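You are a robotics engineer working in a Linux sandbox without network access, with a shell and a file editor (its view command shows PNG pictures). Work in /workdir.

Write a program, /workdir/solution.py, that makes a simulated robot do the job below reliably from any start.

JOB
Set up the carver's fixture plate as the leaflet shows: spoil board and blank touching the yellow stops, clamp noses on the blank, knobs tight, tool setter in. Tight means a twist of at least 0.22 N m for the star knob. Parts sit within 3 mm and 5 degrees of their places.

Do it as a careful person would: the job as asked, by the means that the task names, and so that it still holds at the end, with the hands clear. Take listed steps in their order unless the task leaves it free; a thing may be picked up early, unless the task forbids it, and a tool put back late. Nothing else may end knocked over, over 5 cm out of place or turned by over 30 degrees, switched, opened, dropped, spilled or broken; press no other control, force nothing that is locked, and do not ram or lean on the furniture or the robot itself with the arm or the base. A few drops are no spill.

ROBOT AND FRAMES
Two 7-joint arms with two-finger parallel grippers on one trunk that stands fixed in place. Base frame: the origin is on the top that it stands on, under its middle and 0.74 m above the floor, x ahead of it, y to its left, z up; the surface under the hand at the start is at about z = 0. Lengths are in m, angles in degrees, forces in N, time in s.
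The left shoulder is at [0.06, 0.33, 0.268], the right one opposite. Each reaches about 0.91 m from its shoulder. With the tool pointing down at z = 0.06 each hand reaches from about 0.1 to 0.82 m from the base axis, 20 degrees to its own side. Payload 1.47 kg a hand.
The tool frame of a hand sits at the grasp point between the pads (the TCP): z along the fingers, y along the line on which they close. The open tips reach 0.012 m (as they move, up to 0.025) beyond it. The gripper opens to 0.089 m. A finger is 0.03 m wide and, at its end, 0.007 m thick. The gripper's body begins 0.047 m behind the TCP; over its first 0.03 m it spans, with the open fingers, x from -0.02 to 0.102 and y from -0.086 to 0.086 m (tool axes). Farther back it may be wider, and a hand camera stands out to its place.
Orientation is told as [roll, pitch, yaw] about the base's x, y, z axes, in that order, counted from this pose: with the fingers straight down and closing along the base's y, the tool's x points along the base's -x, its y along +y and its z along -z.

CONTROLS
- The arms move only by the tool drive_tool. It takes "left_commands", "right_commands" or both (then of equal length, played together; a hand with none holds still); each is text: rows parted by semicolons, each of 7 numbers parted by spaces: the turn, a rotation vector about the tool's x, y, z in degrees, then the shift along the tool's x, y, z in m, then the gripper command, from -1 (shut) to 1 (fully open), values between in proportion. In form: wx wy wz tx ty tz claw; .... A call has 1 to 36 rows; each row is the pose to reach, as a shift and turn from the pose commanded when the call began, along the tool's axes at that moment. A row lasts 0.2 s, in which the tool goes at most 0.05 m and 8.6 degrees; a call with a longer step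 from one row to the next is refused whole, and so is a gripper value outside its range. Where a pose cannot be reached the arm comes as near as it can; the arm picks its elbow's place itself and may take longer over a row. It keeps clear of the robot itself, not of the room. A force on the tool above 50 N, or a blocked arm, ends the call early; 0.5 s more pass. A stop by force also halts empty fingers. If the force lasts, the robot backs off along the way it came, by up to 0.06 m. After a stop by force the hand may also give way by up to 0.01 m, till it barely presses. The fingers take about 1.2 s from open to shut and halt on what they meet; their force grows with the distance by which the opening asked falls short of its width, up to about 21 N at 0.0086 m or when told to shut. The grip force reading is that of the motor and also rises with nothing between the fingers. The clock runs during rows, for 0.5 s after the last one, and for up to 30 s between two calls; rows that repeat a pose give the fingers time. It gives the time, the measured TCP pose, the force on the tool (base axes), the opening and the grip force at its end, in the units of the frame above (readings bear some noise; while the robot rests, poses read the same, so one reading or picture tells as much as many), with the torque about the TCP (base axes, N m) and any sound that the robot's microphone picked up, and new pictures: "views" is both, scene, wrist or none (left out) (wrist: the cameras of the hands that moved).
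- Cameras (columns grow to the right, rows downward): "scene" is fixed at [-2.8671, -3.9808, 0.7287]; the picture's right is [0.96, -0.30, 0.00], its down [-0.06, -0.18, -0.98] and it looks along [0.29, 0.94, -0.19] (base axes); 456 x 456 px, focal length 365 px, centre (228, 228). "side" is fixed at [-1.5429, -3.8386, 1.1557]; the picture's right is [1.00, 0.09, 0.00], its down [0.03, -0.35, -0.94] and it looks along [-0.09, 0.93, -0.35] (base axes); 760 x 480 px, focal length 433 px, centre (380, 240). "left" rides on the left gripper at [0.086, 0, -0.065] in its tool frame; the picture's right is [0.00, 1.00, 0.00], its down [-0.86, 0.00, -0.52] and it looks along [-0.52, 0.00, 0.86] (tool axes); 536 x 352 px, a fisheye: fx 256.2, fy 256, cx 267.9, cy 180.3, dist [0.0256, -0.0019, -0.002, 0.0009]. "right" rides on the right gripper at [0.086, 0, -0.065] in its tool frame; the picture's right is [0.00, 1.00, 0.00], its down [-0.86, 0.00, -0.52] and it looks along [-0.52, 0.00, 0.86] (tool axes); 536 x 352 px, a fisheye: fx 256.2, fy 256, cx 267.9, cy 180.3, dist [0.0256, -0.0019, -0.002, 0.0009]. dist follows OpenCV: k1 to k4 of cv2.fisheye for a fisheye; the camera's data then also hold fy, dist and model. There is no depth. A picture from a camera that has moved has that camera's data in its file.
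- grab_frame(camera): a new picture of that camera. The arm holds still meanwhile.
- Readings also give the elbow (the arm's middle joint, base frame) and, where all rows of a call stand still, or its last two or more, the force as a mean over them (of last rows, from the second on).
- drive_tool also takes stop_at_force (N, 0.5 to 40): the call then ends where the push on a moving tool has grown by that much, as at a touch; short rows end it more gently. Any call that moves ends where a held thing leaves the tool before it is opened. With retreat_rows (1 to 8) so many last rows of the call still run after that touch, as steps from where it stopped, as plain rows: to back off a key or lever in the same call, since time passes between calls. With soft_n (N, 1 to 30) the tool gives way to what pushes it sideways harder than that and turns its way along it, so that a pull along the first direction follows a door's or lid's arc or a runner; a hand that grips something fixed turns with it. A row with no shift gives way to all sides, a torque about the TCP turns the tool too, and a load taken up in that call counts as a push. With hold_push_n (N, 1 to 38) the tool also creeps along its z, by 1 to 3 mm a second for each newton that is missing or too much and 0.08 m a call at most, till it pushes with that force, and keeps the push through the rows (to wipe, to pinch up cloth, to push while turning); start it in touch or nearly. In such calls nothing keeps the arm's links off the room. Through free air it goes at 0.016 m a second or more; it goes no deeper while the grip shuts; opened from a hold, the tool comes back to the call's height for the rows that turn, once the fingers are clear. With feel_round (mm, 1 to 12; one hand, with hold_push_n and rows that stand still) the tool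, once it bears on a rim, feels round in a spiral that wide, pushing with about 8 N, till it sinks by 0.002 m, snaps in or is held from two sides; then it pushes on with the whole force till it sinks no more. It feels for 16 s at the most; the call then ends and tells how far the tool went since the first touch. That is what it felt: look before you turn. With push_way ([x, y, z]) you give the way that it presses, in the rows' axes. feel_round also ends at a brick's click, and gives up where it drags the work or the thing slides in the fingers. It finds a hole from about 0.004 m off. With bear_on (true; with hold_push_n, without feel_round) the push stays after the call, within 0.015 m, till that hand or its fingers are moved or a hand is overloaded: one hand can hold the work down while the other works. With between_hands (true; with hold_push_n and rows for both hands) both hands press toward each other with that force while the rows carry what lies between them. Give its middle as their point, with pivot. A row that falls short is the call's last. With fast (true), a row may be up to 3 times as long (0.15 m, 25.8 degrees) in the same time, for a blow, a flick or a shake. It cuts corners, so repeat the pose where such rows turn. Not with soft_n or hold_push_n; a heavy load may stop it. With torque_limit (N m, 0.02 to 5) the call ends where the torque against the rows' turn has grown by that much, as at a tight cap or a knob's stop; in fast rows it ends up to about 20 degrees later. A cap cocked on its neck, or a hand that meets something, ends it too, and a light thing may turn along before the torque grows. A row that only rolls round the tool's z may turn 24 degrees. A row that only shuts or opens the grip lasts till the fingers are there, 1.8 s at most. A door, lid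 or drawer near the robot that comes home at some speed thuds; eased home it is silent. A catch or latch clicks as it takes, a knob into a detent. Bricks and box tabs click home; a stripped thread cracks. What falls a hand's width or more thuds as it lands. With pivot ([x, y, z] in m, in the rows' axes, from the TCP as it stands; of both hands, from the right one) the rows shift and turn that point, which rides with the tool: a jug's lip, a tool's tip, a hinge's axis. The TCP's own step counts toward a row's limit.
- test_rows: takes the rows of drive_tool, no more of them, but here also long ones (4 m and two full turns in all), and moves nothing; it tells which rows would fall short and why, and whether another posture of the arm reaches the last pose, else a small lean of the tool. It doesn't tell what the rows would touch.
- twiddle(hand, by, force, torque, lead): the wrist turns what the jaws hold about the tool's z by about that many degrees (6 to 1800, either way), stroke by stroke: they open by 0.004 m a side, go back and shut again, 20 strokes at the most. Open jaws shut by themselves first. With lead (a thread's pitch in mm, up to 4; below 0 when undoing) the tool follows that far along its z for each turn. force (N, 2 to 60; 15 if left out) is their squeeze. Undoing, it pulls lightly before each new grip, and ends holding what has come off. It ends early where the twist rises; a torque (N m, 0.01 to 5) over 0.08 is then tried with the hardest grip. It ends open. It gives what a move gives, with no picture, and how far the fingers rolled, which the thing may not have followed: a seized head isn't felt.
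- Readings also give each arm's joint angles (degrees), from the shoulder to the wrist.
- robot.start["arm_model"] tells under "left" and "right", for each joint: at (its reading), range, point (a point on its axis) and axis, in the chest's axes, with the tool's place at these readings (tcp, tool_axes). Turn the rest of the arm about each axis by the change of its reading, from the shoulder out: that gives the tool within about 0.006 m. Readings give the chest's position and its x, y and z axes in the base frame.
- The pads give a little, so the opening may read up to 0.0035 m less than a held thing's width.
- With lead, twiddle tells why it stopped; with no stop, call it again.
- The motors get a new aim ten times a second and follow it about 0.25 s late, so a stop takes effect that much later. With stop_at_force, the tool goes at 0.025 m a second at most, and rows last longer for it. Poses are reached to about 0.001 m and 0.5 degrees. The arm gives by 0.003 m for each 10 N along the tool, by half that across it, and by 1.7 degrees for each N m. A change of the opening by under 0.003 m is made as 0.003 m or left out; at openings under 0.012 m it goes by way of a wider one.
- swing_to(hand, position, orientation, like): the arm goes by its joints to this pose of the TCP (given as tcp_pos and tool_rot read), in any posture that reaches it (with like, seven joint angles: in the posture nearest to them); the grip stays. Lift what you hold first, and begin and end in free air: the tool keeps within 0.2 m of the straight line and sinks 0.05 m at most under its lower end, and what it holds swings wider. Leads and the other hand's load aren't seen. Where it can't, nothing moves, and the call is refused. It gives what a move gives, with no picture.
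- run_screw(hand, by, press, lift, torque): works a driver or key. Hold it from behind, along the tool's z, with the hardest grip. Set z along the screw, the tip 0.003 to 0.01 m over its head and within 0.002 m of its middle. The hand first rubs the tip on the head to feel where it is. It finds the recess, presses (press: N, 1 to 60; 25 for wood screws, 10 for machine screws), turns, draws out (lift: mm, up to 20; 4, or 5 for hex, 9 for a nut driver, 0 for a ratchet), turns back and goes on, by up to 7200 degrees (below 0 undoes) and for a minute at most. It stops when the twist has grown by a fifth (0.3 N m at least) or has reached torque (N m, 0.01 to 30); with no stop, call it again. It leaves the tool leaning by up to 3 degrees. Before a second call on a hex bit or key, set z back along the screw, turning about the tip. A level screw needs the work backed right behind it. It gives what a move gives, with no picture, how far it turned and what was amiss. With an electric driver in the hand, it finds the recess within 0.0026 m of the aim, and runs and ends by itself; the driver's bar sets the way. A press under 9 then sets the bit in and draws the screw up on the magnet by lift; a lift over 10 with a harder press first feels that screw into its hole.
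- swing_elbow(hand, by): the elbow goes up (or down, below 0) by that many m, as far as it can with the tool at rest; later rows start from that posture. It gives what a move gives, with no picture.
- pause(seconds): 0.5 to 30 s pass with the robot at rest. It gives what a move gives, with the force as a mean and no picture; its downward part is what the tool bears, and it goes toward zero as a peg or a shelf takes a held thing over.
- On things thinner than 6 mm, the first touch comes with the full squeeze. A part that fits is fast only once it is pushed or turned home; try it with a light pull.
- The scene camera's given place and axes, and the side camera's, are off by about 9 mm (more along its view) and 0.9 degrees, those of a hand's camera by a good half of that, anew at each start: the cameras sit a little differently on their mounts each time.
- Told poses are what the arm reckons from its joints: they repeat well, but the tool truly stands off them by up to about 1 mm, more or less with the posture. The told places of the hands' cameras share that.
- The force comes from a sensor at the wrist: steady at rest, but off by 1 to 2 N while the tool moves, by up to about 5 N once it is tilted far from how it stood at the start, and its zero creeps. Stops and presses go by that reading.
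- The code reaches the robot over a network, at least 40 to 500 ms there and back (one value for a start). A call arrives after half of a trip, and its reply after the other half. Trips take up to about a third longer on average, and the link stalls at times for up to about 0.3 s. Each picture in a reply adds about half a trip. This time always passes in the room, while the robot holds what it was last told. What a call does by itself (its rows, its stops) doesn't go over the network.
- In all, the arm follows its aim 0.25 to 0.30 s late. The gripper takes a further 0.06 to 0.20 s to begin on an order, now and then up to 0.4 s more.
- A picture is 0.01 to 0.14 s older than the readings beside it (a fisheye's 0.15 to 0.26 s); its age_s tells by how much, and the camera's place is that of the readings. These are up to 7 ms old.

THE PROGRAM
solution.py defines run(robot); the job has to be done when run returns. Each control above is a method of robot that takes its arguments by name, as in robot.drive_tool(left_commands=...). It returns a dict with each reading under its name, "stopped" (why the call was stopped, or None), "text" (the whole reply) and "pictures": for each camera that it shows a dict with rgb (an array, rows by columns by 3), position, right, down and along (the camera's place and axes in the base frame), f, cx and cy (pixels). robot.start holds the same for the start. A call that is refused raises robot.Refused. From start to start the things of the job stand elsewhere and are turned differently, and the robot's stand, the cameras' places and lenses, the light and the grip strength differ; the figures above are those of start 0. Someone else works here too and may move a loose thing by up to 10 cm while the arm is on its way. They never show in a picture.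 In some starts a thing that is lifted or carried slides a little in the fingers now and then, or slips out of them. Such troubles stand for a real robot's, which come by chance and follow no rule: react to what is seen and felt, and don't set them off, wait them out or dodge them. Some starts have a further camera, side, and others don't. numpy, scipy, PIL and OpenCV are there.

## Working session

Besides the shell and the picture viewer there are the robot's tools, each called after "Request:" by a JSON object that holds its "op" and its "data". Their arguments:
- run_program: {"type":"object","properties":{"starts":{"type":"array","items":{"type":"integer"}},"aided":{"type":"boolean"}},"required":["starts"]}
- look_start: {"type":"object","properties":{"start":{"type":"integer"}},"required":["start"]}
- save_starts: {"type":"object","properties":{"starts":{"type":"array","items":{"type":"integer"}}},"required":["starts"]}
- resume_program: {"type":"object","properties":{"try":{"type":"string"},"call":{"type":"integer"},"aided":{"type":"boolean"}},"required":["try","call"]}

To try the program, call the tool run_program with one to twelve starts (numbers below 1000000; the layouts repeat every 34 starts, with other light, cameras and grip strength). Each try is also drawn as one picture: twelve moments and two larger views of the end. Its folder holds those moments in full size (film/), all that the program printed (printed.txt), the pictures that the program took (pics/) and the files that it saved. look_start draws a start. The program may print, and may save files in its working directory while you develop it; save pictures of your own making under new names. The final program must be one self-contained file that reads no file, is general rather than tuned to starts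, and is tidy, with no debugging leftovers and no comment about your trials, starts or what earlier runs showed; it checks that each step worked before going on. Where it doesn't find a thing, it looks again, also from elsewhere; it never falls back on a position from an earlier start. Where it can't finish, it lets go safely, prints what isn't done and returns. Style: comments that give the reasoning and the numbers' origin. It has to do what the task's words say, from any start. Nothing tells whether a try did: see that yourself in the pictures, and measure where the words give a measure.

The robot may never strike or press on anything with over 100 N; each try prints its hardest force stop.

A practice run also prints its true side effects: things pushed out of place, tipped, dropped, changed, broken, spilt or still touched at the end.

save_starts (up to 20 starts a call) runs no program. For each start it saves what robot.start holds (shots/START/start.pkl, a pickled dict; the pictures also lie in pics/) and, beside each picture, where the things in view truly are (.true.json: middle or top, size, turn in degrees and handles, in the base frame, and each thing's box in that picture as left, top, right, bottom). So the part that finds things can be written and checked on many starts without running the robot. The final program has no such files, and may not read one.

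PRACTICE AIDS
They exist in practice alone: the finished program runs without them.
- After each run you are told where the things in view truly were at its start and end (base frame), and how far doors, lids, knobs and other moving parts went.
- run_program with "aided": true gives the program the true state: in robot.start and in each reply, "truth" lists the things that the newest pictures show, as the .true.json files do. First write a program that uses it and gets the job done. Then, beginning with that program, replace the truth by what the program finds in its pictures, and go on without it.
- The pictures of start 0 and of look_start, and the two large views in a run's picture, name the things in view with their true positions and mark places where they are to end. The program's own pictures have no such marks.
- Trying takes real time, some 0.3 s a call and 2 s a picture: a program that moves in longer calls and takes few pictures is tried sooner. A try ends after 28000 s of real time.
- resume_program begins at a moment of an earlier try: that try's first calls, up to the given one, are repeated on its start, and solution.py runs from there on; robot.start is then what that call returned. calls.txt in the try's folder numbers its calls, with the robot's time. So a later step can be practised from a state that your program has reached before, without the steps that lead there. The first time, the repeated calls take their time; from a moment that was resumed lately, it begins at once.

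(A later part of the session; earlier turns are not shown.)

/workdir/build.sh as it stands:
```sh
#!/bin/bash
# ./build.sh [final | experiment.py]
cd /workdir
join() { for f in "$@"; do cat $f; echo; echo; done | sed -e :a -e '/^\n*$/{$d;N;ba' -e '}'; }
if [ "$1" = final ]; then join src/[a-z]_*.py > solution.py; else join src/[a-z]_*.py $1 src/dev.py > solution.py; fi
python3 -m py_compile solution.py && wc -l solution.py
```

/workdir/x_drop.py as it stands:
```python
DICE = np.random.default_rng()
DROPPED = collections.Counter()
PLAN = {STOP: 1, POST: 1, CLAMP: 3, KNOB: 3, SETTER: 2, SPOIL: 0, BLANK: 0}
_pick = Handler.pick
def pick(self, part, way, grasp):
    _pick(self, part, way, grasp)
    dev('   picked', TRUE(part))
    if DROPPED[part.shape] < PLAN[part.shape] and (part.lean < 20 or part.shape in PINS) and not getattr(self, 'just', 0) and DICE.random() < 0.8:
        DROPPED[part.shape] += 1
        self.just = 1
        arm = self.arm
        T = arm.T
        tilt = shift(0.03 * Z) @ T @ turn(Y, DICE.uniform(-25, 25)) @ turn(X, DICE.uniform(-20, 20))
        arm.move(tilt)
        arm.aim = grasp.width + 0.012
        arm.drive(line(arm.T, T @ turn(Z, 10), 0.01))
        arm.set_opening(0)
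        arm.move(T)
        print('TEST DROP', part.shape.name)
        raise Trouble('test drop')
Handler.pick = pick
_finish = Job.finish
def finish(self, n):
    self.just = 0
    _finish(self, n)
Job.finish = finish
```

```bash
cd /workdir && cat src/b_vision.py
```

```text
# --------------------------------------------------------------------------------------- seeing

ANY = "any colour"


def sample(image, uv):
    uv = uv.astype(np.float32)
    flat = uv.reshape(len(uv), -1, 2)
    out = cv2.remap(image, flat[..., 0], flat[..., 1], cv2.INTER_LINEAR, borderMode=cv2.BORDER_REPLICATE)
    return out.reshape(uv.shape[:-1] + image.shape[2:])


def chroma(rgb):
    """Log ratios red/green and green/blue, which shade leaves alone, and log brightness."""
    log = np.log(cv2.GaussianBlur(rgb.astype(np.float32), (0, 0), 0.8) + 3)
    return log[..., 0] - log[..., 1], log[..., 1] - log[..., 2], log[..., 1]


def bench_tint(rgb):
    """The bench's colour ratios in a wide view, which cancel the camera's colour cast.

    Nearly all of such a view is grey or the yellower bench, so the two are split on green/blue.
    """
    a, b, light = chroma(rgb)
    pale = (abs(a - 0.1) < 0.3) & (abs(b - 0.12) < 0.33) & (light > np.log(60))
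    a, b = a[pale], b[pale]
    split = np.percentile(b, [5, 95]).mean()
    for _ in range(6):
        split = (np.median(b[b > split]) + np.median(b[b <= split])) / 2
    return np.median(a[b > split]), np.median(b[b > split])


class View:
    """A hand camera's picture, with the pose of the tool that it rode on.

    The images derived from it take 12 MB, so only those in use are kept; copies of a view share them.
    """

    def __init__(self, picture, side, tool, mount, tint):
        self.rgb = np.asarray(picture["rgb"])
        self.focal = np.array([picture["f"], picture.get("fy", picture["f"])])
        self.centre = np.array([picture["cx"], picture["cy"]])
        self.dist = np.asarray(picture["dist"])
        self.side, self.tool, self.tint = side, tool, tint
        self.set_mount(mount)
        # The lens draws a circle of about 280 px; outside it the picture is black.
        v, u = np.indices(self.rgb.shape[:2])
        self.clear = np.hypot(u - self.centre[0], v - self.centre[1]) < 1.03 * self.focal[0]
        self.clear[:2] = self.clear[-2:] = self.clear[:, :2] = self.clear[:, -2:] = False
        self.on_bench = self.clear.copy()
        self.painted = {}

    def __hash__(self):
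        return id(self.rgb)

    def __eq__(self, other):
        return self.rgb is other.rgb

    @functools.lru_cache(4)
    def colours(self):
        """The two colour ratios against the bench's, and the brightness."""
        a, b, light = chroma(self.rgb)
        return a - self.tint[0], b - self.tint[1], light

    @functools.lru_cache(4)
    def linear(self):
        """Blur mixes light linearly, so edges are located in gamma-free values."""
        return cv2.GaussianBlur((self.rgb.astype(np.float32) / 255) ** 2.2, (0, 0), 0.5)

    def set_mount(self, mount):
        self.T = self.tool @ mount
        self.eye = self.T[:3, 3]

    def local(self, points):
        return (np.asarray(points) - self.eye) @ self.T[:3, :3]

    def lens(self, local):
        r = np.hypot(local[..., 0], local[..., 1]) + 1e-12
        theta = np.minimum(np.arctan2(r, local[..., 2]), 1.6)
        bent = theta * np.polyval([*self.dist[::-1], 1], theta ** 2)
        return self.centre + self.focal * local[..., :2] * (bent / r)[..., None]

    def project(self, points):
        return self.lens(self.local(points))

    def ground(self, uv, level):
        """Where the rays through pixels meet a level plane; rays that miss it end far away."""
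        d = (np.asarray(uv) - self.centre) / self.focal
        bent = theta = norm(d, axis=-1, keepdims=True) + 1e-12
        for _ in range(4):
            theta = bent / np.polyval([*self.dist[::-1], 1], theta ** 2)
        ray = np.concatenate([d / bent * np.sin(theta), np.cos(theta)], -1) @ self.T[:3, :3].T
        return self.eye + ray * (level - self.eye[2]) / np.minimum(ray[..., 2:], -1e-3)

    def at(self, mask, uv):
        """A mask's values at pixels, False outside the picture."""
        u, v = np.round(uv[..., 0]).astype(int), np.round(uv[..., 1]).astype(int)
        inside = (u >= 0) & (u < mask.shape[1]) & (v >= 0) & (v < mask.shape[0])
        return inside & mask[v * inside, u * inside]

    def cover(self, bodies, grow=0):
        """The pixels that convex bodies (corners in the base frame) cover."""
        mask = np.zeros(self.clear.shape, np.uint8)
        for corners in bodies:
            local = self.local(corners)
            if local[:, 2].max() < 0.005:
                continue
            local[:, 2] = np.maximum(local[:, 2], 0.005)
            rim = local[cv2.convexHull((local[:, :2] / local[:, 2:]).astype(np.float32), returnPoints=False)[:, 0]]
            # Straight edges bend in a fisheye, so each is drawn in pieces.
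            t = np.linspace(0, 1, 2 + 60 // len(rim), endpoint=False)[:, None]
            rim = (rim[:, None] * (1 - t) + np.roll(rim, -1, 0)[:, None] * t).reshape(-1, 3)
            cv2.fillPoly(mask, [np.round(self.lens(rim) * 8).astype(np.int32)], 1, shift=3)
        return cv2.dilate(mask, disc(grow)) > 0

    @functools.lru_cache(12)
    def mask(self, shape):
        """How much each pixel looks like the shape's colour, from 0 to 1.

        The limits lie between the parts' typical ratios against the bench: yellow (0.2, 1.4),
        red (1.3, -0.1), blue (-0.6, -0.8), green (-0.85, 0.35), wood (0.2, 0.1), any grey
        (-0.1, -0.25). They lean toward grey because glare pales the colours.
        """
        a, b, _ = self.colours()
        if shape.kind is STOP:
            return ramp(b - 0.6 * np.maximum(a, 0), 0.3, 0.55) * ramp(a, -0.35, -0.2) * ramp(a, 0.7, 0.5)
        if shape.kind is POST:
            return ramp(a - 0.8 * b, 0.35, 0.6) * ramp(a, 0.22, 0.38)
        if shape.kind is CLAMP:
            return ramp(-a - b, 0.55, 0.8) * ramp(-b, 0.33, 0.45)
        if shape.kind is SETTER:
            return ramp(b - a, 0.08, 0.28) * ramp(-a, 0.1, 0.24)
        if shape.kind is KNOB:
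            return self.knob_mask()
        return ramp(a - 0.25 * b, 0.05, 0.11) * ramp(a, 0.5, 0.38) * ramp(b, 0.55, 0.42)

    def knob_mask(self):
        """A knob is colourless and darker than what lies round it; in glare only a little darker.

        Its sides take the bench's tint, but are 1.7 darker (log units) where shadows are 1.1 at most.
        """
        a, b, light = self.colours()
        small = cv2.resize(light, None, fx=0.25, fy=0.25, interpolation=cv2.INTER_AREA)
        around = cv2.morphologyEx(small, cv2.MORPH_CLOSE, np.ones((25, 25), np.uint8))
        darker = cv2.resize(around, light.shape[::-1]) - light
        grey = ramp(np.hypot(a + 0.09, b + 0.25), 0.26, 0.16)
        on_bench = ramp(darker, 0.12, 0.3) * ramp(-b, 0.09, 0.17) * self.on_bench
        side = ramp(darker, 1.15, 1.45) * ramp(np.hypot(a + 0.03, b + 0.08), 0.2, 0.12)
        return np.maximum(grey * np.maximum(ramp(darker, 0.55, 0.85), on_bench), side)

    def wood_kind(self, patch):
        """Against the bench round it, the blank is 0.0 yellower and 0.5 darker (log units),
        the spoil board 0.06 and 0.25, the block 0.19 and 0.05."""
        a, b, light = self.colours()
        around = (cv2.dilate(patch.astype(np.uint8), disc(14)) > 0) & self.clear & (abs(a) < 0.06) & (abs(b) < 0.12)
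        tone = np.median(b[patch])
        if around.sum() > 50:
            darker = np.percentile(light[around], 70) - np.median(light[patch])
            tone += 0.08 * (0.38 - darker) - np.median(b[around])
        return BLANK if tone < 0.028 else SPOIL if tone < 0.135 else BLOCK

    def edges(self, shape, uv, normal, search):
        """How far along each outward normal the shape's colour ends (px), and where it does.

        In place of a shape, DARK asks for the end of a dark patch and ANY for any change of colour.
        """
        steps = np.arange(-search - 3, search + 3.1, 0.5)
        along = uv[:, None] + normal[:, None] * steps[:, None]
        if shape is ANY:
            values = np.dstack([sample(image, along) for image in self.colours()]) * (1, 1, 0.6)
        else:
            values = sample(self.colours()[2], along) / -0.6 if shape is DARK else sample(self.mask(shape), along)
        total = np.cumsum(values, 1)
        k = np.arange(6, len(steps) - 6)
        drop = (total[:, k - 1] - total[:, k - 5] - total[:, k + 4] + total[:, k]) / 4
        if shape is ANY:
            change = norm(drop, axis=2)
            drop = (change == maximum_filter1d(change, 7, axis=1)) * change / (change + 0.08)
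        best = (drop - 0.15 * abs(steps[k]) / search).argmax(1)
        offset, found = steps[k][best], drop[np.arange(len(uv)), best] > 0.5
        # The true edge lies where the colour is half way from the inside's to the outside's.
        for _ in range(2):
            across = offset[:, None] + np.linspace(-2.5, 2.5, 11)
            colours = sample(self.linear(), uv[:, None] + normal[:, None] * across[..., None])
            span = colours[:, :1] - colours[:, -1:]
            share = ((colours - colours[:, -1:]) * span).sum(2) / ((span ** 2).sum(2) + 1e-9)
            share = np.clip(share, 0, 1)
            offset = offset + np.clip(0.5 * (share.sum(1) - 0.5) - 2.5, -1, 1)
        return offset, found

    def outline(self, shape, T):
        """Points (part frame) on the visible outline, their pixels and their outward normals."""
        local = [self.local(apply(T, piece)) for piece in shape.pieces]
        flat = [self.focal * p[:, :2] / np.maximum(p[:, 2:], 0.01) for p in local]
        hulls = [cv2.convexHull(p.astype(np.float32), returnPoints=False)[:, 0] for p in flat]
        rims = [p[hull] for p, hull in zip(flat, hulls)]
        sides = [np.roll(rim, -1, 0) - rim for rim in rims]
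        points, ahead = [], []
        for n, (piece, hull) in enumerate(zip(shape.pieces, hulls)):
            ends = np.r_[0, np.cumsum(norm(sides[n], axis=1))]
            spots = np.arange(0.5, ends[-1], max(1.5, ends[-1] / 250))
            i = np.searchsorted(ends, spots) - 1
            t = ((spots - ends[i]) / (ends[i + 1] - ends[i]))[:, None]
            spot, free = rims[n][i] + t * sides[n][i], np.ones(len(i), bool)
            for m in set(range(len(rims))) - {n}:
                outward = unit(sides[m])[:, ::-1] * (1, -1)
                free &= ((spot[:, None] - rims[m]) * outward).sum(2).max(1) > 0.7
            start, end = piece[hull[i]], piece[np.roll(hull, -1)[i]]
            points.append((start + t * (end - start))[free])
            ahead.append((start + t * (end - start) + 0.0005 * unit(end - start))[free])
        points = np.vstack(points)
        uv = self.project(apply(T, points))
        normal = unit(self.project(apply(T, np.vstack(ahead))) - uv)[:, ::-1] * (1, -1)
        seen = self.at(self.usable(shape), uv)
        return points[seen], uv[seen], normal[seen]

    def usable(self, shape):
        """Pixels that are neither hidden nor painted in the shape's colour."""
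        return self.clear & ~self.painted[shape.kind] if shape.kind in self.painted else self.clear

    def silhouette(self, shape, T):
        """The shape's own colour as a small 0/1 picture, and that picture's top left pixel."""
        rims = [self.project(apply(T, piece)) for piece in shape.pieces]
        if shape.radius > 0.08:
            rims = [self.project(apply(T, shape.skin[::7]))]
        origin = np.floor(np.vstack(rims).min(0)).astype(int)
        size = np.ceil(np.vstack(rims).max(0)).astype(int) - origin + 1
        image = np.zeros(size[::-1], np.float32)
        sight = unit(self.eye - apply(T, shape.middle))
        marks = [self.project(apply(T, c)) for c, facing in shape.marks if sight @ T[:3, :3] @ facing > 0.15]
        for value, group in ((1, rims), (0, marks)):
            for rim in group:
                cv2.fillConvexPoly(image, cv2.convexHull(np.round((rim - origin) * 8).astype(np.int32)), value, shift=3)
        return image, origin

    def agreement(self, shape, T):
        """Shares of the silhouette that are in plain sight, and of those that have the colour."""
        image, origin = self.silhouette(shape, T)
        uv = np.argwhere(image > 0)[:, ::-1] + origin
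        uv = uv[self.at(self.usable(shape), uv)]
        return len(uv) / max(image.sum(), 1), self.mask(shape)[uv[:, 1], uv[:, 0]].mean() if len(uv) else 0.0


# How far a pose may stray from its first guess: shifts along, then turns (radians) about x, y, z.
RESTING = np.array([0.05, 0.05, 0.0003, 0.004, 0.004, 0.5])
ANYHOW = np.array([0.05, 0.05, 0.006, 0.3, 0.3, 0.5])


def fit(shape, guess, views, leeway=RESTING, axes=np.eye(3), searches=(8, 5, 3, 3), colour=None):
    """Move a pose until the shape's outline lies on the edges in the views.

    Returns the pose and its misfit: 0 if every outline point has an edge on it, 1 if none has
    one within 1.5 px. Blur fattens or thins a shape, so each view gets an outline width of its
    own; all but the last may also slip a little, as the arm's error differs with its posture.
    """
    T, state = guess, np.zeros(6 + 3 * len(views))
    pivot = apply(guess, shape.middle)
    prior = np.r_[leeway, [0.3, 0.4, 0.4] * (len(views) - 1), 0.3, 0.01, 0.01] ** -2.0
    for search in (*searches, None):
        rows, gaps, total = [], [], 0
        for n, view in enumerate(views):
            points, uv, normal = view.outline(shape, T)
            if len(points) < 8:
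                continue
            own = np.kron(np.eye(len(views))[n], np.c_[np.ones(len(uv)), normal])
            offset, found = view.edges(colour or shape, uv + normal * (own @ state[6:])[:, None], normal, search or 3)
            total += len(points)
            world = apply(T, points)
            moves = [*axes.T, *(np.cross(axis, world - apply(T, shape.middle)) for axis in axes.T)]
            slopes = [((view.project(world + 1e-5 * move) - uv) * normal).sum(1) / 1e-5 for move in moves]
            rows.append(np.c_[np.transpose(slopes), own][found])
            gaps.append(offset[found])
        if not rows:
            return T, 1.0
        rows, gaps = np.vstack(rows), np.concatenate(gaps)
        if search is None:
            return T, 1 - np.maximum(1 - (gaps / 1.5) ** 2, 0).sum() / total
        step = np.zeros(len(state))
        for scale in (search, search / 2, search / 4, search / 5):
            # Neighbouring edge points err together, so each counts as if it were good to 1 px only.
            weight = 1 / (1 + ((gaps - rows @ step) / scale) ** 2) ** 2
            step = np.linalg.solve(rows.T * weight @ rows + np.diag(prior), rows.T @ (weight * gaps) - prior * state)
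        state += step
        T = (shift(pivot + axes @ state[:3]) @ pose(Rotation.from_rotvec(axes @ state[3:6]).as_matrix())
             @ shift(-pivot) @ guess)


def blobs(mask, least):
    """(pixels, middle) of each patch of a mask that is at least so large, the largest first."""
    count, labels, stats, middles = cv2.connectedComponentsWithStats(mask.astype(np.uint8))
    order = 1 + np.argsort(-stats[1:, cv2.CC_STAT_AREA])
    return [(labels == k, middles[k]) for k in order if stats[k, cv2.CC_STAT_AREA] >= least]


def guess_poses(view, shape, patch, levels):
    """The few resting poses that best account for a patch of colour, each with its rarity."""
    pixels = np.argwhere(patch)[:, ::-1]
    low, high, middle = pixels.min(0), pixels.max(0), pixels.mean(0)
    rim = int(1.3 * shape.radius * view.focal[0] / norm(view.ground(middle, max(levels)) - view.eye)) + 4
    # A covered pixel counts +1 if it belongs to the patch, -1 if it has another colour, 0 if hidden.
    evidence = np.where(patch, 1, np.minimum(2 * view.mask(shape) - 1, 0)) * view.usable(shape)
    evidence = np.pad(evidence.astype(np.float32), rim)[low[1]:high[1] + 2 * rim + 1, low[0]:high[0] + 2 * rim + 1]
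    scored = []
    for level, (turned, yaws, rarity) in itertools.product(levels, shape.rests):
        for yaw in yaws:
            rest = turn(Z, yaw) @ turned
            height = apply(shape.resting(rest, (0, 0), level), shape.middle)[2]
            image, origin = view.silhouette(shape, shape.resting(rest, view.ground(middle, height), level))
            if (np.array(image.shape) <= evidence.shape).all():
                _, score, _, corner = cv2.minMaxLoc(cv2.matchTemplate(evidence, image, cv2.TM_CCORR))
                spot = view.ground(middle + low - rim + corner - origin, height)
                scored.append((score * (1 - rarity), shape.resting(rest, spot, level), rarity + 0.1 * (level > min(levels))))
    scored.sort(key=lambda guess: -guess[0])
    guesses = []
    for score, T, rarity in scored:
        fresh = all(norm(rotation_between(T, other)) > 0.5 or abs(T[2, 3] - other[2, 3]) > 0.005 for other, _ in guesses)
        # The upright pose is always tried, as it is by far the likeliest.
        first_upright = T[2, 2] > 0.9 and not any(other[2, 2] > 0.9 for other, _ in guesses)
        if score > 0 and (first_upright or (fresh and len(guesses) < 4 and score > 0.8 * scored[0][0])):
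            guesses.append((T, rarity))
    return guesses


def hole_doubt(view, T):
    """A clamp's outline is nearly the same both ways round; the dark hole tells its nose end."""
    if abs(T[2, 2]) < 0.7:
        return 0.0
    face = lathe((0.002, 0.01 * (T[2, 2] > 0)))
    hole, other = (view.project(apply(T, face + sign * CLAMP_HOLE)) for sign in (1, -1))
    blue = view.colours()[2] + np.log(view.mask(CLAMP) + 0.3)
    return 0.3 * ramp(sample(blue, hole).mean() - sample(blue, other).mean(), -0.1, 0.2)


class Part:
    """One thing on the bench, in the pose that best suits the views that show it.

    held: its pose in the tool frame while it is in a hand; place: its pose on the plate once fitted.
    """

    def __init__(self, shape, guesses, views):
        self.shape, self.held, self.place, self.handled = shape, None, None, False
        self.settle(guesses, views)

    def settle(self, guesses, views):
        def tried(guess, rarity, leeway):
            T, misfit = fit(self.shape, guess, views, leeway)
            # It cannot have sunk into what it lies on.
            T = shift(max(self.shape.lowest(guess) * (leeway is RESTING) - self.shape.lowest(T), 0) * Z) @ T
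            doubt = hole_doubt(views[-1], T) if self.shape is CLAMP else 0
            return misfit + rarity + doubt, misfit, T, rarity

        results = sorted((tried(T, rarity, RESTING) for T, rarity in guesses), key=lambda result: result[0])
        self.guesses = [(T, rarity) for _, _, T, rarity in results]
        if results[0][1] > 0.25 and spread(views, apply(results[0][2], self.shape.middle)) > 25:
            # It may lean on something, which only views from different sides can tell.
            results += [tried(T, rarity + 0.13, ANYHOW) for T, rarity in self.guesses[:3]]
        _, self.misfit, self.T, _ = min(results, key=lambda result: result[0])
        self.views = views

    def take_in(self, sighting):
        """Weigh a new sighting together with the earlier views that bear it out."""
        earlier = [view for view in self.views if sighting.shown_in(view)]
        earlier.sort(key=lambda view: -norm(view.eye - sighting.middle))
        kept = self.guesses[:1] if earlier and self.shape is sighting.shape else []
        self.shape = sighting.shape
        guesses = [(T @ ROLLED_OVER if self.shape is CLAMP and T[:3, 2] @ self.T[:3, 2] < -0.5 else T, rarity)
                   for T, rarity in sighting.guesses + kept]
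        self.settle(guesses, earlier[-2:] + sighting.views)

    def shown_in(self, view):
        seen, coloured = view.agreement(self.shape, self.T)
        return seen > 0.6 and coloured > 0.55

    @property
    def middle(self):
        return apply(self.T, self.shape.middle)

    @property
    def range(self):
        return min((norm(self.middle - view.eye) for view in self.views), default=1.0)

    @property
    def certain(self):
        """Seen from close by; anything but a plain upright pose also needs a second view."""
        return self.range < 0.27 and self.misfit < 0.45 and (self.lean < 3 or spread(self.views, self.middle) > 25)

    @property
    def lean(self):
        return angle(self.T[:3, 2], Z)

    @property
    def bodies(self):
        return [apply(self.T, piece) for piece in (*self.shape.pieces, *(corners for corners, _ in self.shape.marks))]


def spread(views, point):
    """The widest angle between the lines on which views see a point."""
    return max(angle(a.eye - point, b.eye - point) for a in views for b in views)


def sight_circle(view, plate, xy, radius, shape):
    """The pixel of the middle of a ring or hole on the plate, or None if its rim isn't all seen."""
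    spokes = lathe((1, 0))
    centre = np.array([*xy, 0.0])
    for search in (5, 2):
        rim = centre + radius * spokes
        uv = view.project(apply(plate, rim))
        outward = view.project(apply(plate, rim + 0.001 * spokes)) - uv
        if not view.at(view.clear, uv).all():
            return None
        offset, found = view.edges(shape, uv, unit(outward), search)
        grown = 0.001 * offset / norm(outward, axis=1)
        for limit in (0.003, 0.001, 0.0005):
            if found.sum() < 19:
                return None
            terms = np.c_[spokes[:, :2], np.ones(len(spokes))]
            change = np.linalg.lstsq(terms[found], grown[found], rcond=None)[0]
            found &= abs(grown - terms @ change) < limit
        centre[:2] += change[:2]
    return view.project(apply(plate, centre)) if found.sum() >= 19 and abs(change[2]) < 0.0012 else None


def find_plate(views):
    """A rough pose of the plate from its pattern of coloured rings, or None."""
    marks = [(shape, view.ground(middle, PLATE_TOP)[:2]) for view in views for shape in (STOP, POST, SETTER)
             for _, middle in blobs((view.mask(shape) > 0.5) & view.clear, 20)]
    if not marks:
        return None
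    spots = np.array([spot for _, spot in marks])
    rings = np.array([xy for xy, _, _ in RINGS])
    alike = np.array([[shape is colour for shape, _ in marks] for _, _, colour in RINGS])
    best = (4.0, None)
    for (i, m), (j, n) in itertools.combinations(np.argwhere(alike), 2):
        drawn, seen = rings[j] - rings[i], spots[n] - spots[m]
        if i == j or abs(norm(drawn) - norm(seen)) > 0.012:
            continue
        T = turn(Z, np.degrees(np.arctan2(seen[1], seen[0]) - np.arctan2(drawn[1], drawn[0])))
        T[:3, 3] = [*((spots[m] + spots[n] - T[:2, :2] @ (rings[i] + rings[j])) / 2), PLATE_TOP]
        gaps = norm((rings @ T[:2, :2].T + T[:2, 3])[:, None] - spots, axis=2) + ~alike
        score = np.maximum(1 - (gaps.min(1) / 0.015) ** 2, 0).sum()
        if score > best[0]:
            best = (score, T)
    return best[1]


def calibrate(views, plate):
    """The camera's true mount and the plate's pose, from views with the wrist turned in between.

    A mount error turns with the wrist while the plate stays put, which tells the two apart; the
    rings' known spacing gives the camera's height. Returns the mount, the plate and the rms (px).
    """
    def unpack(v):
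        return (CAMERA_MOUNT @ pose(Rotation.from_rotvec(v[3:6]).as_matrix(), v[:3]),
                shift([v[6], v[7], 0]) @ plate @ turn(Z, np.degrees(v[8])))

    def gaps(v):
        mount, found = unpack(v)
        for view in views:
            view.set_mount(mount)
        errors = [view.project(apply(found, [*xy, 0])) - uv for view, xy, uv in sightings]
        return np.r_[np.ravel(errors), v[:3] / 0.01, v[3:6] / 0.02]

    sightings, v = [], np.zeros(9)
    for view in views:
        rough = find_plate([view])
        if rough is not None:
            sightings += [(view, xy, uv) for xy, radius, shape in RINGS
                          if (uv := sight_circle(view, rough, xy, radius, shape)) is not None]
    for _ in range(3):
        if len(sightings) < 12:
            return None, None, np.inf
        result = least_squares(gaps, v, x_scale=0.001, loss="soft_l1", f_scale=0.4)
        v, errors = result.x, gaps(result.x)[:-6]
        sightings = [(view, xy, uv) for view in views for xy, radius, shape in CIRCLES
                     if (uv := sight_circle(view, unpack(v)[1], xy, radius, shape)) is not None]
    return *unpack(v), np.sqrt(np.mean(errors ** 2))


def plate_seen_from(view, plate, near):
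    """The plate as this one view has it, best near a point: cancels the arm's posture error."""
    rows, gaps = [], []
    for xy, radius, shape in CIRCLES:
        uv = sight_circle(view, plate, xy, radius, shape)
        if uv is not None:
            spot = apply(plate, [*xy, 0])
            error = 0.2 + 4 * norm((spot - near)[:2])
            rows.append((view.project(spot + 1e-4 * np.eye(3)) - view.project(spot)).T / 1e-4 / error)
            gaps.append((uv - view.project(spot)) / error)
    if len(rows) < 2:
        return plate
    rows, gaps = np.vstack(rows), np.concatenate(gaps)
    # The arm is told to within about 1 mm, and most of that is already in its own calibration.
    move = least_squares(lambda d: np.r_[rows @ d - gaps, d / (0.001, 0.001, 0.0005)], np.zeros(3),
                         x_scale=0.001, loss="soft_l1").x
    return shift(move) @ plate


def bench_share(views, points):
    """For points on the bench's level: how often they have its colour, and how often they are seen."""
    hits, seen = 0, 0
    for view in views:
        uv = view.project(points)
        visible = view.at(view.clear, uv)
        a, b, _ = view.colours()
        hits = hits + (visible & view.at((abs(a) < 0.11) & (abs(b) < 0.125), uv))
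        seen = seen + visible
    return hits, seen


def bench_edge(views, start, direction, across):
    """How far from start the bench's colour reaches along a direction, over a strip across it."""
    steps = np.arange(0, 0.9, 0.005)
    points = start + steps[:, None, None] * direction + across[:, None] * np.cross(Z, direction)
    hits, seen = bench_share(views, points)
    # The edge is where the evidence for the bench's colour stops adding up.
    last = np.cumsum(hits.sum(1) - 0.3 * seen.sum(1)).argmax()
    return steps[last] if hits[last].any() and seen[last + 1:last + 8].sum() >= 20 else None


def find_leaflet(views, plate):
    """The leaflet's pose: bench colour lies just outside its foot and lower sides, none inside."""
    foot, side = np.linspace(-0.205, 0.205, 30), np.linspace(0.005, 0.1, 10)
    slope = unit(LEAFLET_BODY[1] - LEAFLET_BODY[0])

    def border(inset):
        return np.vstack([np.outer(foot, Y) + inset * (slope if inset > 0 else X)]
                         + [np.outer(side, slope) + sign * (0.21 - inset) * Y for sign in (1, -1)])

    best = plate @ shift([0.19, 0, -PLATE_TOP])
    for inset, reach, swing, count in ((0.02, 0.14, 6, 15), (0.008, 0.024, 3, 9), (0.003, 0.006, 1, 7)):
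        steps = np.linspace(-reach, reach, count)
        poses = [best @ shift([x, y, 0]) @ turn(Z, a) for x in steps for y in steps for a in np.linspace(-swing, swing, 5)]
        inside, outside = (np.array([apply(T, points) for T in poses]) for points in (border(inset), border(-inset)))
        scores = bench_share(views, outside)[0].sum(1) - 2 * bench_share(views, inside)[0].sum(1)
        best = poses[scores.argmax()]
    return best
```

```bash
cd /workdir && cat t63.py; cat t10.py; cat fin.py; cat ed.py; ls; ls tries 2>/dev/null | tail -5
```

```text
from lib import *
Part.certain=True
import lib;lib.dev=lambda *a:None
def setup(s,shape,k=0):
    b=true_bench(s);j=Job.__new__(Job);j.bench=b;j.part=None;b.inspect=lambda p:None;j.drag=lambda p,w,m:setattr(p,'T',shift(m)@p.T)
    n=[i for i,st in enumerate(STEPS) if st.shape is shape][k]
    for sh,place in STEPS[:n]:
        if b.loose(sh):p=b.loose(sh)[0];p.place=place;p.T=b.plate@place
    return b,j,STEPS[n]
def solve(b,j,step,out):
    for k in range(6):
        try:p,way,g,direct=j.choose(step)
        except Trouble as e:
            p=j.part
            if 'dragged' in str(e):out.append(f'DRAG');continue
            out.append(f'!!{p.middle.round(3)}l{p.lean:.0f}');return False
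        b.arm=way.arm;tilt=angle(way.tool[:3,2],-Z);j.part=p
        out.append(f"{p.shape.name.split()[-1][:3]}{way.arm.side[0].upper()}{'' if tilt<2 else round(tilt)}{'' if direct else '>'}{'' if way.cost<2 else f'({way.cost:.1f})'}")
        if direct:return True
        R=b.relief(p);w=next(w for t in attitudes(p.shape,p.T) if (w:=plan_delivery(way.arm,p.shape,g,lay_bys(b,p,t),R)))
        p.T=w.tool@g.held;f=p.shape.lowest(p.T);p.T=shift(-f*Z)@p.T;out[-1]+=f'f{f*1000:.0f}'*int(f>.001)
    return False
if __name__=='__main__':
  rests={STOP:[ON_END,ON_END,UPSIDE_DOWN],POST:[ON_END,ON_END,UPSIDE_DOWN],CLAMP:[UPSIDE_DOWN,UPSIDE_DOWN,ON_SIDE],KNOB:[UPSIDE_DOWN,turn(X,45),ON_SIDE],SETTER:[ON_END,UPSIDE_DOWN]}
  for seed in (range(int(sys.argv[1]),int(sys.argv[2])) if len(sys.argv)==3 else map(int,sys.argv[1:])):
    rng=np.random.default_rng(seed);s=int(rng.integers(34));shape=list(rests)[seed%5]
    b,j,step=setup(s,shape,shape.count-1)
    if not b.loose(shape):continue
    p=b.loose(shape)[0];home=p.middle;R=b.relief(p)
    for q in b.loose(shape)[1:]:b.parts.remove(q)
    rest=rests[shape][rng.integers(len(rests[shape]))]
    for _ in range(200):
        xy=(home+(b.plate[:3,3]-home)*rng.uniform(0,1)**3)[:2]+rng.normal(0,.04,2)
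        T=shape.resting(turn(Z,rng.uniform(0,360))@rest,xy,0);pts=apply(T,shape.skin)
        h=R.height[R.cells(pts)]/2000
        if np.ptp(h)<.001 and b.room.gap(pts).min()>0 and ball_gap(pts,b.uprights).min()>0 and pts[:,0].min()>-.03:break
    p.T=shift(h.max()*Z)@T;j.part=p
    out=[];t0=time.time();d=f'{seed} s{s} {shape.name} l{p.lean:.0f} {p.middle.round(3)}'
    ok=solve(b,j,step,out)
    print('ok ' if ok else 'BAD',d,' '.join(out),f'{time.time()-t0:.0f}s',flush=True)
from lib import *
Part.certain=True
def dev(*a):pass
import lib;lib.dev=dev
for s in map(int,sys.argv[1:]):
    b=true_bench(s);j=Job.__new__(Job);j.bench=b;j.part=None;b.inspect=lambda p:None;out=[];t0=time.time();j.drag=lambda p,w,m:setattr(p,'T',shift(m)@p.T)
    for step in STEPS:
        shape,place=step
        if not b.loose(shape):continue
        for k in range(5):
            try:p,way,g,direct=j.choose(step)
            except Trouble as e:
                p=j.part
                if 'dragged' in str(e):out.append(f'DRAG{p.middle[:2].round(2)}');continue
                out.append(f'!!{shape.name}{p.middle[:2].round(2)}l{p.lean:.0f}');direct=True;break
            b.arm=way.arm;tilt=angle(way.tool[:3,2],-Z)
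            out.append(f"{p.shape.name.split()[-1][:3]}{way.arm.side[0].upper()}{'' if tilt<2 else round(tilt)}{'' if direct else '>'}{'' if way.cost<2 else f'({way.cost:.1f})'}")
            if direct:break
            R=b.relief(p);w=next(w for t in attitudes(p.shape,p.T) if (w:=plan_delivery(way.arm,p.shape,g,lay_bys(b,p,t),R)))
            p.T=w.tool@g.held
        p.place=place;p.T=b.plate@place
    print(s,' '.join(out),f'{time.time()-t0:.0f}s',flush=True)
# last known truth of fitted parts relative to nominal: python3 fin.py runs...
import sys,glob,pickle,numpy as np
NOM={'yellow stop':[(0,.0982),(.0362,.05),(.0362,-.05)],'red heel post':[(.088,0),(-.088,.048),(-.088,-.048)],'blue strap clamp':[(.059,0),(-.059,.048),(-.059,-.048)],'star knob':[(.05,0),(-.05,.048),(-.05,-.048)],'spoil board':[(0,0)],'thick carving blank':[(0,0)],'green tool setter':[(.07,-.108)]}
for pat in sys.argv[1:]:
  for f in sorted(glob.glob(f'/workdir/runs/{pat}/log.pkl')):
    log=pickle.load(open(f,'rb'));P=pickle.load(open(f.replace('log.pkl','bench.pkl'),'rb'))['plate'][:2,3];last={}
    for i,(n,kw,r) in enumerate(log):
        for t in (r.get('truth',[]) if isinstance(r,dict) else []):
            for k,xy in enumerate(NOM.get(t['name'],[])):
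                if np.hypot(*(np.array(t['centre'][:2])-P-xy))<.012 and t['centre'][2]<.08:last[t['name'],k]=t
    K=[last[k]['centre'][:2]-np.array(NOM[k[0]][k[1]]) for k in last if 'knob' in k[0] or 'setter' in k[0] or 'post' in k[0]]
    if not K:K=[P]
    P=np.mean(K,0);out=f.split('/')[-2].ljust(12)
    for (nm,k),t in sorted(last.items(),key=lambda x:(list(NOM).index(x[0][0]),x[0][1])):
        d=(np.array(t['centre'][:2])-P-NOM[nm][k])*1000
        if nm[0] in 'yr':out+=f" {nm[0]}{t['tilt']}"
        elif 'bo' in nm or 'blank' in nm or 'clamp' in nm:out+=f" {nm.split()[-1][:3]}({d[0]:.1f},{d[1]:.1f},{abs(t['yaw'])-90:.0f}{'' if not t['tilt'] else ' t%d'%t['tilt']})"
        else:out+=f" {nm.split()[-1][0]}{t['centre'][2]*1000:.0f}{'' if not t['tilt'] else 't%d'%t['tilt']}"
    print(out)
def sub(path, old, new, count=1):
    path='/workdir/src/'+path if '/' not in path else path
    s=open(path).read()
    assert s.count(old)==count, (path, old, s.count(old))
    open(path,'w').write(s.replace(old,new))
def between(path, a, b, new):
    path='/workdir/src/'+path
    s=open(path).read()
    assert s.count(a)==1,(a,s.count(a))
    i=s.index(a); j=s.index(b,i+1) if b else len(s)
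    open(path,'w').write(s[:i]+new+s[j:])
A,B,C,D,E,F='a_parts.py','b_vision.py','c_motion.py','d_bench.py','e_plans.py','f_job.py'
__pycache__
a1.txt
a2.txt
ba.pkl
ba.py
ba2.py
base.py
build.sh
cam.py
carve.py
carve_left.pkl
carve_right.pkl
cases
cl.py
col.py
dims.py
e1.py
e2.py
e3.py
e4.py
ed.py
fin.py
kin.py
knobs.pkl
lay.py
lib.py
m6.py
mont.py
mp.py
pics
pv.py
rp.py
runs
shots
solution.py
src
start0
t1.py
t10.py
t11.py
t12.py
t13.py
t14.py
t15.py
t16.py
t17.py
t18.py
t19.py
t2.py
t20.py
t21.py
t22.py
t23.py
t24.py
t25.py
t26.py
t27.py
t28.py
t29.py
t3.py
t30.py
t31.py
t32.py
t33.py
t34.py
t35.py
t36.py
t37.py
t38.py
t39.py
t4.py
t40.py
t41.py
t42.py
t43.py
t44.py
t45.py
t46.py
t47.py
t48.py
t49.py
t5.py
t50.py
t51.py
t52.py
t53.py
t54.py
t55.py
t56.py
t57.py
t58.py
t59.py
t6.py
t60.py
t61.py
t62.py
t63.py
t7.py
t8.py
t9.py
tr.py
v
x_boards.py
x_drag.py
x_drop.py
x_guard.py
x_links.py
x_push.py
x_survey.py
x_swing.py
xl.pkl
```

```bash
cd /workdir && export OMP_NUM_THREADS=1 && ./build.sh && (timeout 560 python3 t10.py $(seq 0 2 33) > a1.txt 2>&1 & timeout 560 python3 t10.py $(seq 1 2 33) > a2.txt 2>&1; wait); cat a1.txt a2.txt | sort -n
```

```text
2329 solution.py
0 stoL stoL15 stoL> stoR30> stoR boaR15 blaR posL posL posR30> posR claR claR claR30 knoR knoR knoR30> knoR setR15 9s
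1 stoR stoR stoR15> stoR60> stoR boaR blaR posL posL30 posL claR claR30 claR knoR knoR knoR30> knoR setR 9s
2 stoL stoL blaL>(2.5) stoL60>(2.3) stoR boaL blaL posL posR15 posR claR claR claR knoR knoR knoR15> knoR setR15 9s
3 stoL30 stoL stoR posR> boaR blaR posL posR posR claR claR claR30 knoR knoR knoL setL 3s
4 stoL stoL stoL boaR blaR posL posL posL claR claR claR knoL knoR knoR30> knoR setR15 3s
5 stoL15 stoL stoL boaL blaL posL posL15 posL claL claL claL knoL knoL knoL setL 3s
6 stoL30 stoL stoL boaL blaL posL posL15 posL claR claR claR knoR knoR knoR setR 3s
7 stoL30 stoL stoL boaR15 blaR posL posL posL claR claR30 claR15 knoR knoR knoL setL15 4s
8 stoL30 stoL stoL boaR blaL posL posR posL30> posL claR claR claL60> claL knoL knoR knoR30> knoR setR 6s
9 stoL stoR stoL boaR blaL posL posR posL30> posL claL(2.8) claL claL knoR knoR knoR15> knoR setR 6s
10 stoL stoL stoL30> stoL boaR15 blaR posR posR posL claR claR claR> claR knoR knoR knoR15> knoR setR30 9s
11 stoL30 stoL stoL30 boaL30(3.3) blaL posL posL15 posL claL claR claR knoR knoR knoR15> knoR setR 5s
12 stoL stoL stoL boaL30> boaL blaL posR posR posL30> posL30> posR claL15 claL claL knoL knoL knoR30> knoR setR 8s
13 stoL stoR stoL boaR30 blaR posL15 posL posL claL claR claR45>(2.0) claL knoR knoR knoR setR 5s
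14 stoL stoL stoL boaR45(2.1) blaR posL posL posR30> posR claL claR claL knoR knoL knoL setR 3s
15 stoL stoL stoL30 boaL blaL posR15 posR posL claL45(2.0) claL claL knoL knoR knoR setR 3s
16 stoL stoL stoL boaR blaR posR posR posR30>(2.1) posR claR claR claR knoL knoR knoR setR30 4s
17 stoL15 stoL stoL boaR blaR posL30 posL posL claL claR claR15 knoR knoR knoR setR 4s
18 stoR stoR15 stoR15> stoR boaR blaR posL posL posL30> posL claR30 claR claR knoR knoR knoR30> knoR setL 8s
19 stoL15 stoL stoL boaL blaL posL posL posL30> posL claL claL setL 4s
20 stoL stoL stoL boaR blaR posR15 posR30 posR claR claR claR knoR knoR knoR30> knoR setR 5s
21 stoL stoL stoR30> stoR boaR blaR posR15 posR posL claL claR15 claR knoR knoL knoL setR 4s
22 stoR stoR stoL boaR blaR posL posL posL claL claL claR knoL knoR knoR setR 2s
23 stoR stoR stoR15 posR19> boaL15 blaL posL posL posL claL claL30 claR15 knoL knoR knoR15> knoR setR 5s
24 stoL stoR stoR boaR60(3.0) blaL posL posL posL30> posL claR claR claR knoR knoR knoL setL 4s
25 stoR stoR15 stoR boaR blaL posL posL posL> posL30> posL claL claL claL knoL knoL knoR setR 6s
26 stoR stoL stoL30> stoL posL19> boaL blaL posL posL15 posL30> posL30> posL claR claR claR knoL knoR knoR setR 11s
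27 stoL stoR stoR30>(2.7) stoR> stoR60> stoR boaR30> boaR blaR posR posR posL claL claR claL knoR knoL knoR setR 10s
28 stoL15 stoR stoL posR19> boaR blaR posR15 posR posR claR claR claR30>(2.3) claR knoR knoR knoR 6s
29 stoL stoL stoL boaR blaR posL posL posL claR claR claR knoR knoL knoL30> knoL setL 3s
30 stoL stoL stoL boaR blaR posR posR posL30> posL claR claR claR knoR knoR knoR setR 3s
31 stoL30 stoL stoL boaL15 blaL posL posL15 posL> posL60> posL claL30 claL claL45>(2.0) claL knoL knoL knoL setL 9s
32 stoL stoL stoL boaL15 blaL posL posL15> posL30> posL15 posL30> posL> posL30> posL claL claL claL knoL knoL knoL30> knoL setL 15s
33 stoL stoL stoL> stoL30> stoR boaL15 blaL posL posL posR claR claR claR knoL knoL knoL setL 5s
```

```bash
cd /workdir && ./build.sh x_drop.py
```

```text
2357 solution.py
```

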